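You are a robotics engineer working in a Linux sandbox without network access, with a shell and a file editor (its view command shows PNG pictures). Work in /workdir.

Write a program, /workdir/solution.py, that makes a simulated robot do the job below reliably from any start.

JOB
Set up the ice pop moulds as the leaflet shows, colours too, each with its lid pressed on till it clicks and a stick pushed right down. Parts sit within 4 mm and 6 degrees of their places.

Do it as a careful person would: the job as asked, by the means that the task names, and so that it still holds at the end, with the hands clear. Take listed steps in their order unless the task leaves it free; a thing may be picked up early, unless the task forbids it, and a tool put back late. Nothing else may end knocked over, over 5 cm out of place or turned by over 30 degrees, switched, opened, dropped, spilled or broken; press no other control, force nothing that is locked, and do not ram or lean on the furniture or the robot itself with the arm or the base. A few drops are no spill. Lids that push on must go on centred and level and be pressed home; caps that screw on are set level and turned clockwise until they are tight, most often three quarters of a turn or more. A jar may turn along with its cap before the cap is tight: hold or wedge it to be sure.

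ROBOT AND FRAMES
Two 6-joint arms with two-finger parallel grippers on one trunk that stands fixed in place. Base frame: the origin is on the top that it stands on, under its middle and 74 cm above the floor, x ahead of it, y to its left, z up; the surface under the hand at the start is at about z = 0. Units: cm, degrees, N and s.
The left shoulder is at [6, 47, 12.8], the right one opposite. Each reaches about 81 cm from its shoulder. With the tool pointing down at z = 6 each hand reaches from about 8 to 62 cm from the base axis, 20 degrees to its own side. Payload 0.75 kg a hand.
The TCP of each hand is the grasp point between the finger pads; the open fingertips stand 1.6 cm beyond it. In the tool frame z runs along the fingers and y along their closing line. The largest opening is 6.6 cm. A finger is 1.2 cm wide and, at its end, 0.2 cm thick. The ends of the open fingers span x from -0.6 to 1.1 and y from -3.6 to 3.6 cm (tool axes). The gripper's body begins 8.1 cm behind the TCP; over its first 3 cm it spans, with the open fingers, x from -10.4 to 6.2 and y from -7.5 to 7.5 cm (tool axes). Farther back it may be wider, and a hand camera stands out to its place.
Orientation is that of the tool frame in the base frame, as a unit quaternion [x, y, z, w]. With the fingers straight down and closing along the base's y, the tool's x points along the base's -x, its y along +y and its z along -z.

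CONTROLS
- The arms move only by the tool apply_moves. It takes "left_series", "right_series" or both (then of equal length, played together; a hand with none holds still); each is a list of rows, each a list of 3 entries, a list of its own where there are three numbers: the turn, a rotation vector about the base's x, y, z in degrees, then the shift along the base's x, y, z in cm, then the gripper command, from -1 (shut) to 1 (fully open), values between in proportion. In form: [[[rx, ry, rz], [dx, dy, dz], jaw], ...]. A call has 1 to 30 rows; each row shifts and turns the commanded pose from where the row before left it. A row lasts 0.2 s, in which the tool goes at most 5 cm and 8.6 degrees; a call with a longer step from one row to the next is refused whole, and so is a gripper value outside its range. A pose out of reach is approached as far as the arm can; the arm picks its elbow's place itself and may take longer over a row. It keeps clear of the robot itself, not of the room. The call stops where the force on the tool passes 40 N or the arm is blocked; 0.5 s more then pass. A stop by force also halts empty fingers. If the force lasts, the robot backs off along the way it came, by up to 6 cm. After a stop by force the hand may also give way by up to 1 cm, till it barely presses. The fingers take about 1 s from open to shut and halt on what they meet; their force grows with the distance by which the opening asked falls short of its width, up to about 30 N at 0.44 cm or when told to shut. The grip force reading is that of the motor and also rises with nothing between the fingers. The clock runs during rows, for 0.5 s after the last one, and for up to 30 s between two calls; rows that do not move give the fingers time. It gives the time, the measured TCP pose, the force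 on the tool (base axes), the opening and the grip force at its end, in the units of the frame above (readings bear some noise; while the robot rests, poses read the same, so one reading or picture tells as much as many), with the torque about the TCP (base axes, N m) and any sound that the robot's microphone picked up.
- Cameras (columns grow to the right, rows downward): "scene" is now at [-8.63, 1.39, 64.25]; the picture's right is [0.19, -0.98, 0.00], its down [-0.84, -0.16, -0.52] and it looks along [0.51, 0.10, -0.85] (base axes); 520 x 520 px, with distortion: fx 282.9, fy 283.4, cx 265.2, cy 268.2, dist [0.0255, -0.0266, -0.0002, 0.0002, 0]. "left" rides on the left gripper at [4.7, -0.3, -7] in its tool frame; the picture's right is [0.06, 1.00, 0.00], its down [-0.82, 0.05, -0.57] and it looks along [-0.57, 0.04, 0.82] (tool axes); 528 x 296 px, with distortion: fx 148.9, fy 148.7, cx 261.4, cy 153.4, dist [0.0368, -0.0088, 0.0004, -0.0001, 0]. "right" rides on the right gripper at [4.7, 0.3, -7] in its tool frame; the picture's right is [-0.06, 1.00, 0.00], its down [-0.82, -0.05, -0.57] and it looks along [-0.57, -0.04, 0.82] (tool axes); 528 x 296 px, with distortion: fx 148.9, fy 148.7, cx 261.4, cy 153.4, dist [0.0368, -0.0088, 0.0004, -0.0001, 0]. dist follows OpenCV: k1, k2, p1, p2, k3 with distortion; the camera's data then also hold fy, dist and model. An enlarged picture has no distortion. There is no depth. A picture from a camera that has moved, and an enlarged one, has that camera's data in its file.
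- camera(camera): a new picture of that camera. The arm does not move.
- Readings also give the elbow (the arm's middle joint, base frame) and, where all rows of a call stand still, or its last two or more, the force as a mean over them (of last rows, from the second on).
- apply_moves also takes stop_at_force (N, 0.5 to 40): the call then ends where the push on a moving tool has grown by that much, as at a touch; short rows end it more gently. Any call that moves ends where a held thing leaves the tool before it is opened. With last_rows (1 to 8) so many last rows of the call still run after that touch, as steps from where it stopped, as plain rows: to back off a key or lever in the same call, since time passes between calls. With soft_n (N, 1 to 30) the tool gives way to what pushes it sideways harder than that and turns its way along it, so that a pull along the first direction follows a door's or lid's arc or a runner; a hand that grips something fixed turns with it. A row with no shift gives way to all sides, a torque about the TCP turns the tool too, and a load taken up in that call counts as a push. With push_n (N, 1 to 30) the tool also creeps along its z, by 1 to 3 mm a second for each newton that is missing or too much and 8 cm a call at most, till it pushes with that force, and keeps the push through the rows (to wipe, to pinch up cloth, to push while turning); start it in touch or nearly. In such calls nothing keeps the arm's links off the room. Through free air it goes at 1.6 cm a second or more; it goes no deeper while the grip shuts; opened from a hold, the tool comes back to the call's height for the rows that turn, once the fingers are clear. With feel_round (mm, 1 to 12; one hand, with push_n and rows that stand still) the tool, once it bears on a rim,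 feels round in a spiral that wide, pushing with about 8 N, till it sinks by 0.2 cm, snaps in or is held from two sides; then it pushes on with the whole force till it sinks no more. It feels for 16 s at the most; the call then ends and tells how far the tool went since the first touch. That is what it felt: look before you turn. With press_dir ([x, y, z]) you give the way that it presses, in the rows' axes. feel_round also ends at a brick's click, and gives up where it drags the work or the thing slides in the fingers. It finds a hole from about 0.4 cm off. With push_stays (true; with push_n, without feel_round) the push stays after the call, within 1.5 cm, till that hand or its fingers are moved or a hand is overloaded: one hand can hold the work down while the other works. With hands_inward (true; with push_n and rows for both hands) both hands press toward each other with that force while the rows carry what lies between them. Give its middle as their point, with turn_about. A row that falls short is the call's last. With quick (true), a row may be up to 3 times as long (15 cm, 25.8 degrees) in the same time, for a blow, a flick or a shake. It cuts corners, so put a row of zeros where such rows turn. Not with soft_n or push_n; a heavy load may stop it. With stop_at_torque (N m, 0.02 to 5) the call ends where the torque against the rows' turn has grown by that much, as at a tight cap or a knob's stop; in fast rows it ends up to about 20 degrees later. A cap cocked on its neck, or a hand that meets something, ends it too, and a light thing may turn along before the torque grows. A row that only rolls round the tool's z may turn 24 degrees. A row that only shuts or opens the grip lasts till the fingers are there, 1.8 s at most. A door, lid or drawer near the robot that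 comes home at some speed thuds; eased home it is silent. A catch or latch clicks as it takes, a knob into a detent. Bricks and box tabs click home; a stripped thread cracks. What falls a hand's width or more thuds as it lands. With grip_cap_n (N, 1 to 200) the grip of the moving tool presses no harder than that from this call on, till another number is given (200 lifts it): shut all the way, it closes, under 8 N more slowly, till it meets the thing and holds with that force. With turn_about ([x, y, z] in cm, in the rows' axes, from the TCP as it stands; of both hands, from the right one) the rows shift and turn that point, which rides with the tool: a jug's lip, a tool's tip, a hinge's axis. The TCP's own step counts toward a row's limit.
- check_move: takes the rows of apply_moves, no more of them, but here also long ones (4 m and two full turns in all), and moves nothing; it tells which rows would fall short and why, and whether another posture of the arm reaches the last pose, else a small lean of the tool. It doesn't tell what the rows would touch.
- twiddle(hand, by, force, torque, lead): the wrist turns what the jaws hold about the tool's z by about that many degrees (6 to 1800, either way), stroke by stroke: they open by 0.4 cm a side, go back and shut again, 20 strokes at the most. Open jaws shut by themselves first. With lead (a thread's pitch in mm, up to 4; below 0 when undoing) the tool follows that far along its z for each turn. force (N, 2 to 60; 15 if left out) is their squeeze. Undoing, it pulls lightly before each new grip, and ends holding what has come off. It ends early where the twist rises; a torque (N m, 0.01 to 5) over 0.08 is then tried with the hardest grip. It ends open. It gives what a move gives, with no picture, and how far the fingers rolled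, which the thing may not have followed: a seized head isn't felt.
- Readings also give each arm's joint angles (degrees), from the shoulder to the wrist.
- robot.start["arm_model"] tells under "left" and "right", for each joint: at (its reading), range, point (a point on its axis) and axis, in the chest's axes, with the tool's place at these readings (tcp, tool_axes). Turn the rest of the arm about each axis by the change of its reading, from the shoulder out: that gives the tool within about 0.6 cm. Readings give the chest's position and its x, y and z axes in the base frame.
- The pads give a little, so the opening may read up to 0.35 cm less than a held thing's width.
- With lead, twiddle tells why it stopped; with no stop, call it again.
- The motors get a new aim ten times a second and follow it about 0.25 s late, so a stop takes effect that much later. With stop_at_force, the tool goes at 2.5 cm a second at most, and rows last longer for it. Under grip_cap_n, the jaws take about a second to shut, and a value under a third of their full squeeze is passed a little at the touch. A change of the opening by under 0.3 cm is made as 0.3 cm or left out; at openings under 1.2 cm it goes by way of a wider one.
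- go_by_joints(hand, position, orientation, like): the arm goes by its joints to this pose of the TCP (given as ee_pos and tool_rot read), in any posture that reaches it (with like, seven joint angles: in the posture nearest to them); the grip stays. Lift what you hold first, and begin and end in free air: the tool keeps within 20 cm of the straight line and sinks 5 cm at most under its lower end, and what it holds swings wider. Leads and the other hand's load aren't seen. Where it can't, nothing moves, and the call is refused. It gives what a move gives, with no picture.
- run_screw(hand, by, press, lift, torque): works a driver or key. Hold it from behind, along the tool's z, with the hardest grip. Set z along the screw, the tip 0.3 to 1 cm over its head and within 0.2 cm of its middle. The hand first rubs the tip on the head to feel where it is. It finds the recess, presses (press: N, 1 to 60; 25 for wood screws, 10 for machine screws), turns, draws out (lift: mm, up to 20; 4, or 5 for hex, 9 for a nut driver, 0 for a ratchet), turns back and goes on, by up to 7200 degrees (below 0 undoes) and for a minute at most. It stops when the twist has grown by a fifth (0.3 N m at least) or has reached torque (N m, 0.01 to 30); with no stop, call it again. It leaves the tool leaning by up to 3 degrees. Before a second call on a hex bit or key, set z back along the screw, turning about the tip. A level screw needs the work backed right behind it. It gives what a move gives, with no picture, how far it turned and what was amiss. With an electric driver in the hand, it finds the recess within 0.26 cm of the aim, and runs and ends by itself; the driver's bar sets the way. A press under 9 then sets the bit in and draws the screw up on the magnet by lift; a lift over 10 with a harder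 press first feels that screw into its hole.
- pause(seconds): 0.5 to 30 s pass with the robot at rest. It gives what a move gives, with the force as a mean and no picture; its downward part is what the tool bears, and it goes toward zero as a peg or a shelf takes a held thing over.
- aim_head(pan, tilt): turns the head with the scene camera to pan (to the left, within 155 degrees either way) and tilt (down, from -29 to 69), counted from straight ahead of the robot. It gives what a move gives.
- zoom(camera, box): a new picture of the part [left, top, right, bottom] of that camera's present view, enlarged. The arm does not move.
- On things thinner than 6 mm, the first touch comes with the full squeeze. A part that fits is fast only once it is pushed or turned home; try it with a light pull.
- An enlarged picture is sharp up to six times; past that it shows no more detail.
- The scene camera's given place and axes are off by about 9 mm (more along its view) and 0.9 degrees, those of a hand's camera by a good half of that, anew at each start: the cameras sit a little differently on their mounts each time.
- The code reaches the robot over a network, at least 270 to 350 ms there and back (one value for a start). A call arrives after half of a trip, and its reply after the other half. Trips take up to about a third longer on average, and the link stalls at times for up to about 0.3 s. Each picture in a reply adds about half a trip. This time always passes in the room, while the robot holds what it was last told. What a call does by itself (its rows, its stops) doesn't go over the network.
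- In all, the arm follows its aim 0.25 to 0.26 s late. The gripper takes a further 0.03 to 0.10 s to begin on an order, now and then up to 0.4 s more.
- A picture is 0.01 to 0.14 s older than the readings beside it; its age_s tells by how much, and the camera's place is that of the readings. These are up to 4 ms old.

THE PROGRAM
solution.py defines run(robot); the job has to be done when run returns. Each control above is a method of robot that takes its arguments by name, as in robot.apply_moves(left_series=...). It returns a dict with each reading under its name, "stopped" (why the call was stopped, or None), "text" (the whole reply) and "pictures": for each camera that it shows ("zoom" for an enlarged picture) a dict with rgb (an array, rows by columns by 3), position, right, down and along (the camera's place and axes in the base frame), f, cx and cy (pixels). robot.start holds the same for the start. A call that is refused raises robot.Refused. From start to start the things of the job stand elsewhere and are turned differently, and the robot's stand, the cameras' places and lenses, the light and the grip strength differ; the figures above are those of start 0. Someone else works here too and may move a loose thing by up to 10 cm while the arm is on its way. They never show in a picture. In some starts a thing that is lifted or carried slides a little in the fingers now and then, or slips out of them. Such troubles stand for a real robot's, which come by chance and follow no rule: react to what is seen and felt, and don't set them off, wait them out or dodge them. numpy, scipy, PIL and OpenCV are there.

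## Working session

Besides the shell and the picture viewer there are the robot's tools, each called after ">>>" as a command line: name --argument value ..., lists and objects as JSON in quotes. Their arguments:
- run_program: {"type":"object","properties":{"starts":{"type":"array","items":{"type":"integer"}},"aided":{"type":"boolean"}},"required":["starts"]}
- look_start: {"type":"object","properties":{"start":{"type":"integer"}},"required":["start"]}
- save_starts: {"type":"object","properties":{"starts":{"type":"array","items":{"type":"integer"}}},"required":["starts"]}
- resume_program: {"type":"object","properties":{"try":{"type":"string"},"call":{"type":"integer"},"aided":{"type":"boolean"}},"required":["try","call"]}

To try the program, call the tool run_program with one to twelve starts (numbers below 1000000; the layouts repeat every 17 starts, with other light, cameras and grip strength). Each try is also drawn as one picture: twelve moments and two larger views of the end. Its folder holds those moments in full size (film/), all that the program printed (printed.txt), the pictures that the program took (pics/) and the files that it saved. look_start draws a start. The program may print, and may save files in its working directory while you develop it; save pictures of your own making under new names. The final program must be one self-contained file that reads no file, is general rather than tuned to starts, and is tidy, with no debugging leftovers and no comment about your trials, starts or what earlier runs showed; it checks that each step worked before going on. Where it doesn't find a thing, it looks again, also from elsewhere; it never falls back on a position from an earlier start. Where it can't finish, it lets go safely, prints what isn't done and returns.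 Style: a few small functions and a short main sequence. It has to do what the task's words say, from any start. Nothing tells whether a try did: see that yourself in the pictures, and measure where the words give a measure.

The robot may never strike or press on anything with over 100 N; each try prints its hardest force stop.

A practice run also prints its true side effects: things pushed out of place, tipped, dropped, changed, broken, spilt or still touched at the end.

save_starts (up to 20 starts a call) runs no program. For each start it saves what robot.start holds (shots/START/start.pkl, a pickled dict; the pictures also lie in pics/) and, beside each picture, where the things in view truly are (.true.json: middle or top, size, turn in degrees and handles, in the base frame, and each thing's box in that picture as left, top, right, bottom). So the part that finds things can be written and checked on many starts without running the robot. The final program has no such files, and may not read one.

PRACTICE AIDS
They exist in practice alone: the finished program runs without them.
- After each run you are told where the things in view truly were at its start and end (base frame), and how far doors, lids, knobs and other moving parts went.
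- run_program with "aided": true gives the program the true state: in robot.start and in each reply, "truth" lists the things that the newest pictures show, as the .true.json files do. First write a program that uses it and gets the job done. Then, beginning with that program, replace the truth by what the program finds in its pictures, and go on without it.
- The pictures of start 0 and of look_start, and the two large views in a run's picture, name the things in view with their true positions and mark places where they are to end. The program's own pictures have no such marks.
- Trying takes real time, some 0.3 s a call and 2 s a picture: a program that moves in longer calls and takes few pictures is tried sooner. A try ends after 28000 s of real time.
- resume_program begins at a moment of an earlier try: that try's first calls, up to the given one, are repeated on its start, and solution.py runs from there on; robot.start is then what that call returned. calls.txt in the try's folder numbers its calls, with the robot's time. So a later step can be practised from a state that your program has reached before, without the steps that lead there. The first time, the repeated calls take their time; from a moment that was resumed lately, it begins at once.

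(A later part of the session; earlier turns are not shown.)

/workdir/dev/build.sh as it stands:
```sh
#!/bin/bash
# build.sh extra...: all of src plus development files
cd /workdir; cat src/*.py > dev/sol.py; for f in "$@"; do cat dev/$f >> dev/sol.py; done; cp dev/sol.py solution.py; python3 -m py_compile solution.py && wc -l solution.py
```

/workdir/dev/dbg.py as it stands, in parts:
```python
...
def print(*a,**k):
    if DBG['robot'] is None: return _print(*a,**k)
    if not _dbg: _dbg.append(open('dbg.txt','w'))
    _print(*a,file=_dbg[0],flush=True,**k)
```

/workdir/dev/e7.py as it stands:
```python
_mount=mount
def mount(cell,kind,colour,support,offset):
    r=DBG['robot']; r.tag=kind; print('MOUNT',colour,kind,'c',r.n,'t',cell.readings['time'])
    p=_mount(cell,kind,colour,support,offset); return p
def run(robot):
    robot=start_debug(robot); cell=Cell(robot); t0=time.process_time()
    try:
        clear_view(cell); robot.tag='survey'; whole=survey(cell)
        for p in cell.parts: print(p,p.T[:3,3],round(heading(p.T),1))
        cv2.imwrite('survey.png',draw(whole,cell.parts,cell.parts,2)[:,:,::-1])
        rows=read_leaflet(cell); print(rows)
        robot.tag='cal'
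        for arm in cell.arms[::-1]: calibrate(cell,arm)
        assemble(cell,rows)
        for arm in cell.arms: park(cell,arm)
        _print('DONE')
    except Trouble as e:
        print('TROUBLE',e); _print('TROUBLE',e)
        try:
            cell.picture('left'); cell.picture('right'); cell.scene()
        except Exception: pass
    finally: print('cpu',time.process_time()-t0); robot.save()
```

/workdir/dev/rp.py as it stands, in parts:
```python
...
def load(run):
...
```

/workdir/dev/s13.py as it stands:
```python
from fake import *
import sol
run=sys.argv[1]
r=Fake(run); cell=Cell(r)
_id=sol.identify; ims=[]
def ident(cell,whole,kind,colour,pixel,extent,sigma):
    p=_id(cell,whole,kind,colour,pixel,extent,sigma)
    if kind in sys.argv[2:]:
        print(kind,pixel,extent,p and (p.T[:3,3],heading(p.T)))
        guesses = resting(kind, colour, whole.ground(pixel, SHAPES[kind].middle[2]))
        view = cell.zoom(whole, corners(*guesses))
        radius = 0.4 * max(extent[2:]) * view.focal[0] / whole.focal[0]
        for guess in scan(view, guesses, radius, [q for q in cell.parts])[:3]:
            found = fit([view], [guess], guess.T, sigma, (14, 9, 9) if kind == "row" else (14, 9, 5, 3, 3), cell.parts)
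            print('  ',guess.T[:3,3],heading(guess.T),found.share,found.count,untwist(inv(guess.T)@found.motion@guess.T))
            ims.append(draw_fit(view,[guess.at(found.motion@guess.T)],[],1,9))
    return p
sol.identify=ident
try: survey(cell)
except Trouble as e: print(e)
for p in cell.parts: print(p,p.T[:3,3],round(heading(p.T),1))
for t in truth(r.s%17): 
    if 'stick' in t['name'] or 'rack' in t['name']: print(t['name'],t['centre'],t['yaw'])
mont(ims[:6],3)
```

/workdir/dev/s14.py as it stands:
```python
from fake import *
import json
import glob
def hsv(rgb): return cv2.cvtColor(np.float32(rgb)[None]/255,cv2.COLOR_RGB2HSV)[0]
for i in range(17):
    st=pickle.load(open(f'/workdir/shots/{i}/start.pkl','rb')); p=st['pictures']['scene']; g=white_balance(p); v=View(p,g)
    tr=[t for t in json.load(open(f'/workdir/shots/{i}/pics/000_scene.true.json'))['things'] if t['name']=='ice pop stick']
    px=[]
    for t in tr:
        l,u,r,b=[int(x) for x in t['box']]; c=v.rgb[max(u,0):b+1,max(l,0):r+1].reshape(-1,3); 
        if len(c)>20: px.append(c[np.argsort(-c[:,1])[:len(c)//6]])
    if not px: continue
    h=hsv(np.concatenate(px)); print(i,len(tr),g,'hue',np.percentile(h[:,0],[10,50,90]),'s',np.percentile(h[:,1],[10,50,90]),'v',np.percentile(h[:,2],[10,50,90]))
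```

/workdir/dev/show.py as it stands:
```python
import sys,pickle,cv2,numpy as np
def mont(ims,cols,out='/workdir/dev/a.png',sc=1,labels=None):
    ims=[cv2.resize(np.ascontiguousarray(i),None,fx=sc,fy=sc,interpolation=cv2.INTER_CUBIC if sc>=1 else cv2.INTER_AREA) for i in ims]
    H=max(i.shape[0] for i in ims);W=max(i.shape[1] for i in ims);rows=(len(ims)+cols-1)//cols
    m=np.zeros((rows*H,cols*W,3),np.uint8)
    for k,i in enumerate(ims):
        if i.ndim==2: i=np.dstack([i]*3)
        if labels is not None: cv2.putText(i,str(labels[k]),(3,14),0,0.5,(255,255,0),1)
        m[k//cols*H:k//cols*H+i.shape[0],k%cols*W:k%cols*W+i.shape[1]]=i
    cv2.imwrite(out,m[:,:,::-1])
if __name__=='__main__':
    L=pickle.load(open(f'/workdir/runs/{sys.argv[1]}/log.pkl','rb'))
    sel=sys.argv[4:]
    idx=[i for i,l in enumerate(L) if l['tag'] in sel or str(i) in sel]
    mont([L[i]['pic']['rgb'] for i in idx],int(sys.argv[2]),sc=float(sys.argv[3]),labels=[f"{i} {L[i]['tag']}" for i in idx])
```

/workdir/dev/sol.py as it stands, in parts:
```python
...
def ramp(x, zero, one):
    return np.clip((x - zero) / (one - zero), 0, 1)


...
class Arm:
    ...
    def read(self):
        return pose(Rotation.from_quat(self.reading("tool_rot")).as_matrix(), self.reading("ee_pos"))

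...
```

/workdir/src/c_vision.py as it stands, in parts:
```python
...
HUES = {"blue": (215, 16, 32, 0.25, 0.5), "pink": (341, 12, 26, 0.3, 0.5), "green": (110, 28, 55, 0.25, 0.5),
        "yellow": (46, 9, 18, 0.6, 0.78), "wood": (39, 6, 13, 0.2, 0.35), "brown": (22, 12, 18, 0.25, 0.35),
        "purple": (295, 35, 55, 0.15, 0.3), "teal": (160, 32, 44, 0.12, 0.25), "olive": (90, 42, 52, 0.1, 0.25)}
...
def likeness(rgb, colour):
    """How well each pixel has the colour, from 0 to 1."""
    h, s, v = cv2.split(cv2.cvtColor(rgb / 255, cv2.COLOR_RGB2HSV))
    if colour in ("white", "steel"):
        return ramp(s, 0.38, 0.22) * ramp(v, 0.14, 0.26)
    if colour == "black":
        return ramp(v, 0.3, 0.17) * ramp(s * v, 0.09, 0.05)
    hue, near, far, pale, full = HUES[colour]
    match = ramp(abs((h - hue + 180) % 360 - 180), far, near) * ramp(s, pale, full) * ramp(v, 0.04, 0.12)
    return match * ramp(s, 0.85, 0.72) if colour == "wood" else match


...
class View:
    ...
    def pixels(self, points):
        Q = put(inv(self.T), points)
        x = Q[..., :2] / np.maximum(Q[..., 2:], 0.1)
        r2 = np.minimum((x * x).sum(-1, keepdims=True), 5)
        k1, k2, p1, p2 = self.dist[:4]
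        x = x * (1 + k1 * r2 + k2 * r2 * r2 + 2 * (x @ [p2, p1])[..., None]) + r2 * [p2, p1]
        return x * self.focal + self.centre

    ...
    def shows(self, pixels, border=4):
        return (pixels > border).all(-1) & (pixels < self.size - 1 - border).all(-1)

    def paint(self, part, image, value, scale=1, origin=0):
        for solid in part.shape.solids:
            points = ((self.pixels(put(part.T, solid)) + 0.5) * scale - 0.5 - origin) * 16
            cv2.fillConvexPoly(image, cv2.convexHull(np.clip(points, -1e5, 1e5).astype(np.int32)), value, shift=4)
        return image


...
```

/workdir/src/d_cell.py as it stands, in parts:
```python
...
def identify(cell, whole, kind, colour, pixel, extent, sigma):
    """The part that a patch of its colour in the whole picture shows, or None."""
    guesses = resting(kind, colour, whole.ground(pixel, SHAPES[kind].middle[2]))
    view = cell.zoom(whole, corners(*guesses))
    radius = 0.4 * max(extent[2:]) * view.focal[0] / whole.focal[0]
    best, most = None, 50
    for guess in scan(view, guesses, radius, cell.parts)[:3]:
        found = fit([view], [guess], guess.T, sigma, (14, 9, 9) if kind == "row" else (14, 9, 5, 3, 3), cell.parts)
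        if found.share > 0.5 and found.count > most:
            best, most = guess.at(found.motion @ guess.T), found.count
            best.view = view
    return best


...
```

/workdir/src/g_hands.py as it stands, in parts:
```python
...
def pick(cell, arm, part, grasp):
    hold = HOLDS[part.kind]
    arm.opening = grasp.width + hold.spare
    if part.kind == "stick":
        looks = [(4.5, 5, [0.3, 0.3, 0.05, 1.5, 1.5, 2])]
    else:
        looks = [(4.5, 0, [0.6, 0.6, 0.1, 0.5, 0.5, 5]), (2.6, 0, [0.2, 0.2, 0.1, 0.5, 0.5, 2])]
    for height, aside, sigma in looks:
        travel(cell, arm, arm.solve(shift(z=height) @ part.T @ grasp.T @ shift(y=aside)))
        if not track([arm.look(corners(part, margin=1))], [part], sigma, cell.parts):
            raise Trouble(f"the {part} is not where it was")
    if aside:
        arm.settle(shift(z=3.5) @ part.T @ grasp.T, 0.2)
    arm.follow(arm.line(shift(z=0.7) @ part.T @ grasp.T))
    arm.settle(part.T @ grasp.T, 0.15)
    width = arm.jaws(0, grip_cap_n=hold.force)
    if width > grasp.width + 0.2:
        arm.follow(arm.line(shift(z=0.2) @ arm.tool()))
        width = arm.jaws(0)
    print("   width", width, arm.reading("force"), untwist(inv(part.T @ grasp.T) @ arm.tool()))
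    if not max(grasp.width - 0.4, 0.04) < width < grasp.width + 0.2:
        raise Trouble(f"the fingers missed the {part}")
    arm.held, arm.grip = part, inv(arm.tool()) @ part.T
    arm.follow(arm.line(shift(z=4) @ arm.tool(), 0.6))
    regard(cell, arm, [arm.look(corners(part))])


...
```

```bash
cd /workdir/dev; sed -i "s/if t\['name'\]=='ice pop stick'\]/if t['name']=='ice pop stick' and 'box' in t]/" s14.py; cat >> s14.py <<'E'
    u = v.pixels(np.mgrid[8:56, -40:41, 0:1].reshape(3, -1).T); c,r=u[v.shows(u)].astype(int).T; s=v.rgb[r,c]; s=s[likeness(s[None],'brown')[0]>.5]; h=hsv(s)
    print('      table hue',np.percentile(h[:,0],[1,50,99]),'s',np.percentile(h[:,1],[1,50,99]),'v',np.percentile(h[:,2],[1,50,99]))
E
python3 s14.py; python3 - <<'E'
import sys; sys.path.insert(0,'/workdir/dev')
from rp import *
for run in ['012_start12','012_start3']:
    F=load(run)
    for k,f in F.items():
        if f['parts'][0].kind=='stick':
            v=f['views'][0]; m=v.paint(f['parts'][0],np.zeros(v.rgb.shape[:2],np.uint8),1); s=v.rgb[m>0]
            h=cv2.cvtColor(np.float32(s)[None]/255,cv2.COLOR_RGB2HSV)[0]; h=h[h[:,2]>np.percentile(h[:,2],40)]
            print(run,k,v.cam,'hue',np.percentile(h[:,0],[10,50,90]),'s',np.percentile(h[:,1],[10,50,90]),'v',np.percentile(h[:,2],[10,50,90]))
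E
```

```text
0 6 [1.09 1.09 1.07] hue [29.86 31.97 34.5 ] s [0.44 0.5  0.54] v [0.63 0.7  0.81]
      table hue [18.18 24.   32.45] s [0.35 0.51 0.69] v [0.24 0.47 0.69]
1 6 [1.11 1.06 1.12] hue [27.47 30.36 33.24] s [0.35 0.42 0.48] v [0.66 0.77 0.86]
      table hue [18.34 22.83 30.97] s [0.39 0.5  0.77] v [0.22 0.47 0.67]
2 6 [1.21 1.21 1.21] hue [29.19 33.25 35.76] s [0.38 0.45 0.5 ] v [0.51 0.73 0.83]
      table hue [18.66 23.69 33.48] s [0.36 0.51 0.73] v [0.21 0.47 0.68]
3 6 [1.5  1.44 1.53] hue [29.04 31.   32.75] s [0.34 0.38 0.44] v [0.76 0.85 0.95]
      table hue [18.23 23.34 33.06] s [0.34 0.51 0.73] v [0.24 0.47 0.79]
4 4 [1.1  1.21 1.35] hue [30.8  33.26 35.93] s [0.35 0.42 0.47] v [0.72 0.8  0.86]
      table hue [18.12 23.14 33.16] s [0.36 0.51 0.84] v [0.24 0.47 0.7 ]
5 6 [0.83 0.85 0.91] hue [30.03 34.23 36.87] s [0.42 0.49 0.55] v [0.57 0.66 0.71]
      table hue [18.19 23.93 34.74] s [0.37 0.51 0.77] v [0.18 0.47 0.63]
6 6 [0.99 1.   1.02] hue [30.06 34.09 36.16] s [0.44 0.49 0.55] v [0.53 0.69 0.74]
      table hue [20.51 24.02 30.  ] s [0.4  0.51 0.67] v [0.26 0.47 0.63]
7 6 [0.97 0.96 1.02] hue [34.94 37.03 38.89] s [0.34 0.39 0.44] v [0.68 0.72 0.75]
      table hue [19.66 24.69 30.04] s [0.38 0.51 0.7 ] v [0.23 0.47 0.61]
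8 6 [1.02 1.05 1.07] hue [31.78 33.9  36.18] s [0.43 0.49 0.52] v [0.59 0.67 0.73]
      table hue [17.93 24.13 30.52] s [0.38 0.51 0.68] v [0.21 0.47 0.61]
9 2 [1.1  1.08 1.05] hue [31.76 33.57 35.99] s [0.43 0.51 0.55] v [0.71 0.75 0.85]
      table hue [19.3  23.96 31.51] s [0.38 0.51 0.69] v [0.22 0.47 0.61]
10 5 [1.26 1.19 1.29] hue [25.27 27.1  29.92] s [0.36 0.42 0.48] v [0.69 0.79 0.9 ]
      table hue [18.35 22.41 33.26] s [0.37 0.51 0.81] v [0.24 0.48 0.68]
11 6 [1.17 1.02 0.98] hue [28.61 31.2  33.86] s [0.43 0.48 0.52] v [0.6  0.73 0.84]
      table hue [18.84 23.49 34.11] s [0.34 0.5  0.68] v [0.2  0.47 0.6 ]
12 6 [1.2  1.24 1.26] hue [30.83 32.37 33.96] s [0.43 0.48 0.53] v [0.68 0.73 0.78]
      table hue [17.37 23.43 32.2 ] s [0.37 0.51 0.8 ] v [0.2  0.47 0.66]
13 6 [1.08 1.05 1.14] hue [30.73 32.85 34.83] s [0.35 0.41 0.47] v [0.72 0.78 0.84]
      table hue [20.08 24.13 33.49] s [0.36 0.51 0.72] v [0.22 0.47 0.74]
14 6 [1.14 1.21 1.26] hue [29.5  31.23 33.66] s [0.36 0.43 0.49] v [0.72 0.78 0.87]
      table hue [18.11 22.36 32.92] s [0.38 0.5  0.75] v [0.22 0.47 0.73]
15 6 [0.9  0.98 1.05] hue [34.85 37.43 39.63] s [0.34 0.4  0.47] v [0.7  0.74 0.78]
      table hue [19.   24.05 33.49] s [0.38 0.51 0.75] v [0.22 0.47 0.63]
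16 6 [1.2  1.21 1.29] hue [31.24 33.35 35.14] s [0.4  0.45 0.5 ] v [0.75 0.85 0.96]
      table hue [16.78 23.39 33.44] s [0.34 0.51 0.79] v [0.14 0.47 0.65]
012_start12 78 right hue [28.22 29.44 31.95] s [0.53 0.58 0.62] v [0.45 0.48 0.57]
012_start12 79 right hue [28.16 29.44 32.  ] s [0.54 0.57 0.62] v [0.45 0.48 0.57]
012_start12 80 right hue [22.45 29.82 32.89] s [0.38 0.54 0.65] v [0.1  0.26 0.5 ]
012_start12 81 right hue [21.93 28.91 35.27] s [0.24 0.4  0.56] v [0.1  0.36 0.45]
012_start12 84 right hue [ 22.15  29.61 221.09] s [0.17 0.38 0.58] v [0.1  0.2  0.37]
012_start12 87 right hue [ 20.2   29.59 223.49] s [0.18 0.39 0.61] v [0.1  0.27 0.38]
012_start12 91 scene hue [30.05 32.44 34.24] s [0.36 0.45 0.51] v [0.34 0.37 0.4 ]
012_start12 92 right hue [20.2  32.77 55.27] s [0.04 0.16 0.38] v [0.09 0.2  0.34]
012_start12 93 right hue [21.62 32.56 40.33] s [0.04 0.24 0.53] v [0.29 0.32 0.39]
012_start12 94 right hue [28.05 29.41 31.85] s [0.52 0.57 0.61] v [0.44 0.45 0.55]
012_start12 95 right hue [28.06 29.41 32.15] s [0.54 0.58 0.62] v [0.45 0.46 0.55]
012_start12 96 right hue [25.   30.05 33.  ] s [0.39 0.55 0.65] v [0.12 0.33 0.53]
012_start12 97 right hue [24.08 30.03 35.2 ] s [0.21 0.41 0.5 ] v [0.12 0.26 0.37]
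012_start12 100 right hue [24.4  30.66 36.35] s [0.18 0.38 0.47] v [0.15 0.31 0.44]
012_start12 103 right hue [24.69 30.42 35.06] s [0.19 0.39 0.47] v [0.15 0.3  0.39]
012_start12 107 scene hue [29.2  30.48 31.82] s [0.44 0.49 0.53] v [0.46 0.48 0.52]
012_start12 108 right hue [ 20.06  32.24 263.7 ] s [0.02 0.13 0.41] v [0.12 0.27 0.48]
012_start12 109 right hue [ 23.53  32.12 221.95] s [0.03 0.3  0.45] v [0.33 0.37 0.57]
012_start12 110 right hue [23.01 28.97 31.72] s [0.51 0.56 0.64] v [0.29 0.39 0.47]
012_start12 111 right hue [22.84 28.97 31.62] s [0.51 0.57 0.64] v [0.29 0.38 0.46]
012_start12 112 right hue [24.32 30.38 32.52] s [0.52 0.61 0.67] v [0.29 0.39 0.47]
012_start12 113 right hue [27.88 32.45 34.95] s [0.23 0.54 0.61] v [0.25 0.3  0.47]
012_start12 116 right hue [24.51 31.87 33.97] s [0.28 0.52 0.62] v [0.29 0.34 0.41]
012_start12 119 right hue [25.12 31.18 33.43] s [0.25 0.52 0.62] v [0.26 0.33 0.45]
012_start12 122 right hue [25.62 31.41 33.84] s [0.25 0.52 0.62] v [0.26 0.33 0.45]
012_start12 126 scene hue [28.38 30.23 32.42] s [0.34 0.45 0.51] v [0.36 0.39 0.42]
012_start12 127 right hue [ 28.78  39.63 270.26] s [0.02 0.22 0.61] v [0.16 0.23 0.34]
012_start12 128 right hue [16.92 32.38 45.19] s [0.03 0.24 0.56] v [0.32 0.37 0.46]
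012_start3 96 right hue [30.5  32.98 35.09] s [0.4  0.45 0.51] v [0.54 0.59 0.63]
012_start3 97 right hue [29.97 32.39 34.58] s [0.41 0.46 0.51] v [0.51 0.54 0.58]
012_start3 98 right hue [19.88 26.86 32.31] s [0.41 0.57 0.67] v [0.14 0.33 0.53]
012_start3 99 right hue [20.05 32.55 39.93] s [0.15 0.36 0.48] v [0.14 0.34 0.45]
012_start3 102 right hue [21.63 32.32 39.59] s [0.13 0.36 0.49] v [0.12 0.32 0.43]
012_start3 105 right hue [22.51 32.05 38.8 ] s [0.1  0.36 0.5 ] v [0.16 0.35 0.46]
012_start3 108 right hue [22.32 31.35 37.33] s [0.13 0.36 0.5 ] v [0.18 0.35 0.44]
012_start3 112 scene hue [11.64 31.11 34.21] s [0.08 0.32 0.44] v [0.3 0.7 0.8]
012_start3 113 right hue [ 34.15 107.61 212.7 ] s [0.13 0.41 0.69] v [0.13 0.32 0.54]
012_start3 114 right hue [ 30.56 207.03 220.25] s [0.11 0.16 0.37] v [0.4  0.55 0.69]
012_start3 115 right hue [31.21 33.57 35.97] s [0.4  0.45 0.51] v [0.57 0.62 0.67]
012_start3 116 right hue [30.46 33.03 35.48] s [0.4  0.45 0.51] v [0.54 0.56 0.62]
012_start3 117 right hue [18.83 25.   33.19] s [0.36 0.58 0.68] v [0.11 0.24 0.41]
012_start3 118 right hue [ 13.    31.28 339.3 ] s [0.17 0.42 0.54] v [0.13 0.4  0.63]
012_start3 121 right hue [ 12.61  30.42 346.07] s [0.22 0.43 0.56] v [0.14 0.4  0.6 ]
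012_start3 124 right hue [ 15.18  30.87 349.  ] s [0.19 0.41 0.56] v [0.12 0.38 0.61]
012_start3 127 right hue [ 14.09  28.98 351.26] s [0.19 0.41 0.54] v [0.13 0.39 0.57]
012_start3 131 scene hue [28.12 34.21 36.96] s [0.33 0.41 0.44] v [0.71 0.75 0.81]
012_start3 132 right hue [19.14 33.07 44.53] s [0.24 0.36 0.48] v [0.11 0.2  0.44]
012_start3 133 right hue [ 38.51 339.07 352.23] s [0.33 0.73 0.81] v [0.1  0.31 0.59]
012_start3 134 right hue [28.18 32.66 36.13] s [0.37 0.44 0.54] v [0.37 0.47 0.53]
012_start3 135 right hue [30.19 33.45 36.37] s [0.36 0.41 0.48] v [0.47 0.51 0.56]
012_start3 136 right hue [21.97 25.77 31.61] s [0.46 0.61 0.68] v [0.23 0.37 0.45]
012_start3 137 right hue [24.77 35.02 86.37] s [0.17 0.4  0.51] v [0.31 0.37 0.53]
012_start3 140 right hue [27.25 36.   82.67] s [0.19 0.41 0.54] v [0.32 0.39 0.55]
012_start3 143 right hue [26.37 36.85 79.48] s [0.2  0.42 0.53] v [0.3  0.38 0.51]
012_start3 146 right hue [26.35 36.37 80.65] s [0.2  0.41 0.54] v [0.32 0.4  0.55]
012_start3 150 scene hue [32.78 34.29 37.12] s [0.32 0.36 0.43] v [0.76 0.79 0.86]
012_start3 151 right hue [ 31.15  39.93 219.99] s [0.12 0.35 0.45] v [0.33 0.5  0.59]
012_start3 152 right hue [108.68 212.82 337.38] s [0.05 0.7  0.82] v [0.2  0.26 0.65]
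```

```bash
cd /workdir; python3 - <<'E'
p='src/c_vision.py'; s=open(p).read()
s=s.replace('"wood": (39, 6, 13, 0.2, 0.35)','"wood": (38, 6, 14, 0.2, 0.32)')
s=s.replace('''    hue, near, far, pale, full = HUES[colour]
''','''    hue, near, far, pale, full = HUES[colour]
    if colour == "wood":
        h = h + 3 * ramp(v, 0.55, 0.75)
''')
open(p,'w').write(s)
E
dev/build.sh dbg.py e7.py; cd dev; python3 s13.py 008_start13 row | head -5; python3 s13.py 013_start16 lid | head -40
```

```text
1196 solution.py
row [379.82 192.52] (np.int32(342), np.int32(172), np.int32(80), np.int32(44)) (array([ 40.24, -26.32,   1.03]), np.float64(67.4946509635657))
   [ 41.4  -26.94  -0.  ] 66.0 0.8382352941176471 228 [ 0.09  0.94  0.82 -0.04  0.07 -0.59]
   [ 41.23 -26.8    0.  ] 59.99999999999999 0.7174721189591078 193 [-0.03  0.64  0.16 -0.03  0.05  2.35]
   [ 41.07 -26.77   0.  ] 72.0 0.864963503649635 237 [ 0.18  0.93  1.03 -0.03  0.12 -4.51]
blue holder [44.58  0.37  0.  ] 38.8
lid [290.3  235.14] (np.int32(282), np.int32(231), np.int32(17), np.int32(9)) None
   [ 34.47 -26.74  -0.  ] 75.0 0.6097560975609756 50 [ 0.05 -0.02  0.02 -0.01  0.01 -0.07]
   [ 34.47 -26.74  -0.  ] 59.99999999999999 0.24210526315789474 23 [ 0.01 -0.05  0.1  -0.    0.    0.48]
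   [ 34.47 -26.74  -0.  ] 90.0 0.18604651162790697 16 [ 0.01  0.   -0.   -0.   -0.   -0.89]
lid [377.8  196.09] (np.int32(370), np.int32(192), np.int32(16), np.int32(10)) None
   [ 39.45 -60.52  -0.  ] 45.0 0.5303030303030303 35 [ 0.06 -0.01 -0.02  0.   -0.01 -1.49]
   [ 39.45 -60.52  -0.  ] 29.999999999999996 0.3493975903614458 29 [-0.   -0.12  0.18  0.   -0.01 -0.24]
   [ 39.45 -60.52  -0.  ] 59.99999999999999 0.31645569620253167 25 [ 0.08 -0.16  0.2  -0.   -0.01 -0.47]
lid [311.96 217.34] (np.int32(305), np.int32(212), np.int32(15), np.int32(12)) (array([ 38.79, -36.01,  -0.1 ]), np.float64(105.69542142696163))
   [ 38.7  -36.04  -0.  ] 105.00000000000001 0.7252747252747253 66 [ 0.01 -0.1  -0.1   0.04 -0.    0.7 ]
   [ 38.73 -35.96   0.  ] 119.99999999999999 0.3258426966292135 29 [-0.01 -0.04  0.01  0.   -0.01 -1.36]
   [ 38.59 -36.    -0.  ] 90.0 0.22340425531914893 21 [ 0.04 -0.07  0.01  0.    0.    0.23]
lid [351.15 232.53] (np.int32(344), np.int32(226), np.int32(15), np.int32(14)) (array([ 28.99, -44.56,  -0.06]), np.float64(120.27870804564252))
   [ 28.9 -44.5  -0. ] 119.99999999999999 0.735632183908046 64 [-0.09 -0.05 -0.06 -0.   -0.    0.28]
   [ 28.9 -44.5  -0. ] 105.00000000000001 0.26595744680851063 25 [-0.08  0.05 -0.02 -0.   -0.01  0.53]
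   [ 29.   -44.56  -0.  ] 135.0 0.18181818181818182 16 [ 0.02  0.01 -0.03 -0.   -0.    0.08]
lid [330.19 249.69] (np.int32(324), np.int32(243), np.int32(13), np.int32(15)) (array([ 25.55, -35.62,   0.03]), np.float64(146.38245481296102))
   [ 25.56 -35.59   0.  ] 150.0 0.5480769230769231 57 [-0.01  0.03  0.03 -0.01  0.   -3.62]
   [ 25.56 -35.59   0.  ] 135.0 0.5145631067961165 53 [-0.01 -0.03  0.02  0.   -0.01  4.38]
   [ 25.56 -35.59   0.  ] 165.0 0.21212121212121213 21 [-0.06 -0.09 -0.01 -0.   -0.01 -0.17]
lid [290.3  235.14] (np.int32(282), np.int32(231), np.int32(17), np.int32(9)) (array([ 35.  , -27.48,   0.  ]), np.float64(73.38610169789042))
   [ 34.98 -27.44   0.  ] 75.0 0.9041095890410958 66 [-0.04 -0.03  0.   -0.   -0.   -1.61]
   [ 34.98 -27.44   0.  ] 59.99999999999999 0.2717391304347826 25 [-0.01 -0.18  0.   -0.    0.    1.  ]
   [ 34.98 -27.44   0.  ] 90.0 0.1797752808988764 16 [-0.05 -0.1   0.    0.   -0.   -0.8 ]
lid [377.8  196.09] (np.int32(370), np.int32(192), np.int32(16), np.int32(10)) None
   [ 40.17 -62.43   0.  ] 45.0 0.746031746031746 47 [-0.01 -0.04  0.   -0.   -0.   -1.41]
   [ 40.17 -62.43   0.  ] 29.999999999999996 0.2891566265060241 24 [-0.01 -0.37  0.   -0.   -0.   -0.02]
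   [ 40.17 -62.43   0.  ] 59.99999999999999 0.2839506172839506 23 [-0.1  -0.43  0.   -0.   -0.   -0.27]
blue holder [ 54.62 -19.77   0.  ] 121.3
white leaflet [56.65 17.83  0.  ] -85.2
steel stand [22.29 -2.25  0.  ] -5.2
pink mould [29.51 23.77  0.  ] 9.0
pink mould [18.74 18.11  0.  ] 163.5
green mould [41.59 10.8   0.  ] 89.4
green mould [28.35 15.41  0.  ] 163.7
yellow mould [31.74  9.58  0.  ] 161.2
yellow mould [ 35.81 -13.58   0.  ] -1.2
white lid [ 39.36 -37.04   0.  ] 107.1
white lid [ 29.34 -45.92   0.  ] 118.8
white lid [ 25.85 -36.69   0.  ] 143.9
```

```bash
cd /workdir; sed -i 's/best, most = None, 50/best, most = None, 35/' src/d_cell.py; sed -i 's/\[0.6, 0.6, 0.1, 0.5, 0.5, 5\]/[0.6, 0.6, 0.2, 0.5, 0.5, 5]/' src/g_hands.py; dev/build.sh dbg.py e7.py; git add -A src dev/*.py dev/build.sh >/dev/null; git commit -qm "pipeline"
```

```text
1196 solution.py
bash: git: command not found
bash: git: command not found
```

>>> run_program --starts '[3,7,12,13]' --aided true

```text
start 3: the program ran to its end; ended at 496 s after 271 calls; force stops 0; side effects: pm lid1 is still touched; picture: runs/014_start3/film.png
truly, at the start (base frame, cm): ice pop mould stand middle [21.3, 5.0, 3.1], turned -90.0 degrees; mould holder middle [40.7, 3.8, 1.2], turned -104.0 degrees; pink ice pop mould middle [19.5, 37.7, 3.6], turned -80.0 degrees; yellow ice pop mould middle [6.3, 23.2, 3.6], turned 95.0 degrees; green ice pop mould middle [22.4, 28.9, 3.6], turned -99.0 degrees; green ice pop mould middle [27.7, 35.9, 3.6], turned 55.0 degrees; pink ice pop mould middle [29.5, 47.0, 3.6], turned -9.0 degrees; yellow ice pop mould middle [32.4, 22.7, 3.6], turned 117.0 degrees; ice pop stick middle [37.3, -16.5, 6.3], turned -100.0 degrees; ice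 pop stick middle [36.9, -19.9, 6.3], turned -100.0 degrees; ice pop stick middle [36.3, -23.2, 6.3], turned -100.0 degrees; ice pop stick middle [35.4, -26.5, 6.3], turned -100.0 degrees; ice pop stick middle [35.1, -29.9, 6.3], turned -100.0 degrees; ice pop stick middle [34.5, -33.3, 6.3], turned -100.0 degrees; mould lid middle [9.3, -10.7, 1.1], turned -121.0 degrees; mould lid middle [10.9, -21.1, 1.1], turned -100.0 degrees
truly, at the end (base frame, cm): ice pop mould stand middle [21.3, 5.0, 3.1], turned -90.0 degrees; mould holder middle [21.2, 4.9, 6.2], turned -90.0 degrees; pink ice pop mould middle [24.8, 11.7, 4.4], turned 90.0 degrees; yellow ice pop mould middle [17.8, -1.9, 4.4], turned 90.0 degrees; green ice pop mould middle [17.8, 11.8, 4.5], turned -90.0 degrees; pink ice pop mould middle [17.8, 4.9, 4.4], turned -90.0 degrees; yellow ice pop mould middle [24.8, 5.0, 4.4], turned -90.0 degrees; ice pop stick middle [37.3, -16.5, 6.3], turned -100.0 degrees; ice pop stick middle [36.9, -19.9, 6.3], turned -100.0 degrees; ice pop stick middle [36.3, -23.2, 6.3], turned -100.0 degrees; ice pop stick middle [35.4, -26.5, 6.3], turned -100.0 degrees; ice pop stick middle [35.1, -29.9, 6.3], turned -100.0 degrees; ice pop stick middle [34.5, -33.3, 6.3], turned -100.0 degrees; mould lid middle [24.8, 11.7, 8.5], turned 90.0 degrees; mould lid middle [17.5, 11.8, 8.5], turned -90.0 degrees; mould lid middle [17.5, -28.2, 1.1], turned -155.0 degrees
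TROUBLE the white lid does not sit in its place

start 7: the program ran to its end; ended at 944 s after 540 calls; force stops 1, the hardest at 40 N; side effects: none; picture: runs/014_start7/film.png
truly, at the start (base frame, cm): ice pop mould stand middle [22.9, -4.8, 3.1], turned -62.0 degrees; mould holder middle [53.6, -7.6, 1.2], turned 14.0 degrees; pink ice pop mould middle [26.6, 29.8, 3.6], turned 10.0 degrees; yellow ice pop mould middle [34.4, 14.2, 3.6], turned 86.0 degrees; green ice pop mould middle [24.0, 17.4, 3.6], turned -62.0 degrees; green ice pop mould middle [37.2, 24.8, 3.6], turned 169.0 degrees; pink ice pop mould middle [42.3, 31.5, 3.6], turned 123.0 degrees; yellow ice pop mould middle [42.6, 10.3, 3.6], turned -61.0 degrees; ice pop stick middle [58.2, -21.9, 6.3], turned -114.0 degrees; ice pop stick middle [57.0, -25.1, 6.3], turned -114.0 degrees; ice pop stick middle [55.7, -28.2, 6.3], turned -114.0 degrees; ice pop stick middle [54.1, -31.3, 6.3], turned -114.0 degrees; ice pop stick middle [52.9, -34.5, 6.3], turned -114.0 degrees; ice pop stick middle [51.6, -37.6, 6.3], turned -114.0 degrees; mould lid middle [27.4, -26.1, 1.1], turned -109.0 degrees; mould lid middle [19.7, -32.8, 1.1], turned -96.0 degrees
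truly, at the end (base frame, cm): ice pop mould stand middle [22.9, -4.8, 3.1], turned -62.0 degrees; mould holder middle [22.9, -4.7, 6.2], turned 118.0 degrees; pink ice pop mould middle [20.0, -6.2, 4.4], turned 118.0 degrees; yellow ice pop mould middle [25.9, -3.1, 4.4], turned -62.0 degrees; green ice pop mould middle [16.7, -0.2, 4.4], turned -61.0 degrees; green ice pop mould middle [29.3, -9.1, 4.4], turned 118.0 degrees; pink ice pop mould middle [22.8, 2.9, 4.4], turned -62.0 degrees; yellow ice pop mould middle [23.1, -12.2, 4.4], turned -62.0 degrees; ice pop stick middle [23.1, -12.2, 6.9], turned -62.0 degrees; ice pop stick middle [19.9, -6.1, 6.9], turned -61.0 degrees; ice pop stick middle [29.2, -9.0, 6.9], turned 119.0 degrees; ice pop stick middle [16.6, -0.3, 6.9], turned -62.0 degrees; ice pop stick middle [25.9, -3.0, 6.9], turned 118.0 degrees; ice pop stick middle [22.7, 3.0, 6.9], turned -61.0 degrees; mould lid middle [29.3, -9.1, 8.5], turned 119.0 degrees; mould lid middle [22.8, 2.9, 8.5], turned 119.0 degrees
DONE

start 12: the program ran to its end; ended at 799 s after 450 calls; force stops 0; side effects: none; picture: runs/014_start12/film.png
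truly, at the start (base frame, cm): ice pop mould stand middle [18.5, 0.2, 3.1], turned -67.0 degrees; mould holder middle [41.7, 1.6, 1.2], turned -105.0 degrees; pink ice pop mould middle [30.1, 30.0, 3.6], turned 126.0 degrees; yellow ice pop mould middle [21.6, 23.7, 3.6], turned 150.0 degrees; green ice pop mould middle [36.1, 40.4, 3.6], turned 41.0 degrees; green ice pop mould middle [42.2, 30.3, 3.6], turned -48.0 degrees; pink ice pop mould middle [52.1, 32.9, 3.6], turned -31.0 degrees; yellow ice pop mould middle [34.7, 22.1, 3.6], turned 79.0 degrees; ice pop stick middle [50.6, -16.5, 6.3], turned -95.0 degrees; ice pop stick middle [50.6, -19.9, 6.3], turned -95.0 degrees; ice pop stick middle [50.3, -23.3, 6.3], turned -95.0 degrees; ice pop stick middle [49.7, -26.6, 6.3], turned -95.0 degrees; ice pop stick middle [49.7, -30.1, 6.3], turned -95.0 degrees; ice pop stick middle [49.3, -33.4, 6.3], turned -95.0 degrees; mould lid middle [21.6, -24.3, 1.1], turned -83.0 degrees; mould lid middle [28.5, -27.7, 1.1], turned -108.0 degrees
truly, at the end (base frame, cm): ice pop mould stand middle [18.5, 0.2, 3.1], turned -67.0 degrees; mould holder middle [18.5, 0.3, 6.2], turned -67.0 degrees; pink ice pop mould middle [19.0, 7.9, 4.4], turned -67.0 degrees; yellow ice pop mould middle [18.1, -7.1, 4.4], turned 113.0 degrees; green ice pop mould middle [12.7, 5.3, 4.4], turned -67.0 degrees; green ice pop mould middle [24.4, -4.6, 4.4], turned 113.0 degrees; pink ice pop mould middle [15.5, -0.9, 4.4], turned -67.0 degrees; yellow ice pop mould middle [21.7, 1.7, 4.4], turned -67.0 degrees; ice pop stick middle [50.5, -16.7, 6.3], turned -97.0 degrees; ice pop stick middle [50.1, -20.0, 6.3], turned -97.0 degrees; ice pop stick middle [15.5, -0.8, 6.9],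 turned -67.0 degrees; ice pop stick middle [21.7, 1.7, 6.9], turned -66.0 degrees; ice pop stick middle [12.7, 5.4, 6.9], turned -66.0 degrees; mould lid middle [19.0, 7.9, 8.5], turned -67.0 degrees; mould lid middle [12.7, 5.3, 8.5], turned 114.0 degrees; mould lid middle [18.1, -7.1, 8.5], turned -67.0 degrees
TROUBLE the wood stick does not sit in its place

start 13: the program ran to its end; ended at 167 s after 92 calls; force stops 0; side effects: pm mould2 is still touched; picture: runs/014_start13/film.png
truly, at the start (base frame, cm): ice pop mould stand middle [21.3, 5.0, 3.1], turned -90.0 degrees; mould holder middle [45.1, -0.1, 1.2], turned 38.0 degrees; pink ice pop mould middle [0.1, 27.3, 3.6], turned 121.0 degrees; yellow ice pop mould middle [1.7, 13.9, 3.6], turned -11.0 degrees; green ice pop mould middle [7.0, 26.7, 3.6], turned -23.0 degrees; green ice pop mould middle [36.8, 17.0, 3.6], turned 129.0 degrees; pink ice pop mould middle [23.0, 38.9, 3.6], turned -156.0 degrees; yellow ice pop mould middle [23.9, 28.7, 3.6], turned 119.0 degrees; ice pop stick middle [42.8, -17.9, 6.3], turned -114.0 degrees; ice pop stick middle [41.6, -21.1, 6.3], turned -114.0 degrees; ice pop stick middle [40.2, -24.2, 6.3], turned -114.0 degrees; ice pop stick middle [38.6, -27.2, 6.3], turned -114.0 degrees; ice pop stick middle [37.4, -30.4, 6.3], turned -114.0 degrees; ice pop stick middle [36.0, -33.5, 6.3], turned -114.0 degrees; mould lid middle [5.7, -10.8, 1.1], turned 135.0 degrees; mould lid middle [23.1, -17.5, 1.1], turned -92.0 degrees
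truly, at the end (base frame, cm): ice pop mould stand middle [21.3, 5.0, 3.1], turned -90.0 degrees; mould holder middle [21.4, 5.1, 6.2], turned 90.0 degrees; pink ice pop mould middle [0.1, 27.3, 3.6], turned 121.0 degrees; yellow ice pop mould middle [1.7, 13.9, 3.6], turned -11.0 degrees; green ice pop mould middle [6.9, 26.6, 7.7], turned -23.0 degrees; green ice pop mould middle [36.8, 17.0, 3.6], turned 129.0 degrees; pink ice pop mould middle [23.0, 38.9, 3.6], turned -156.0 degrees; yellow ice pop mould middle [23.9, 28.7, 3.6], turned 119.0 degrees; ice pop stick middle [42.8, -17.9, 6.3], turned -114.0 degrees; ice pop stick middle [41.6, -21.1, 6.3], turned -114.0 degrees; ice pop stick middle [40.2, -24.2, 6.3], turned -114.0 degrees; ice pop stick middle [38.6, -27.2, 6.3], turned -114.0 degrees; ice pop stick middle [37.4, -30.4, 6.3], turned -114.0 degrees; ice pop stick middle [36.0, -33.5, 6.3], turned -114.0 degrees; mould lid middle [5.7, -10.8, 1.1], turned 135.0 degrees; mould lid middle [23.1, -17.5, 1.1], turned -92.0 degrees
TROUBLE the green mould is not in the fingers as it was
```

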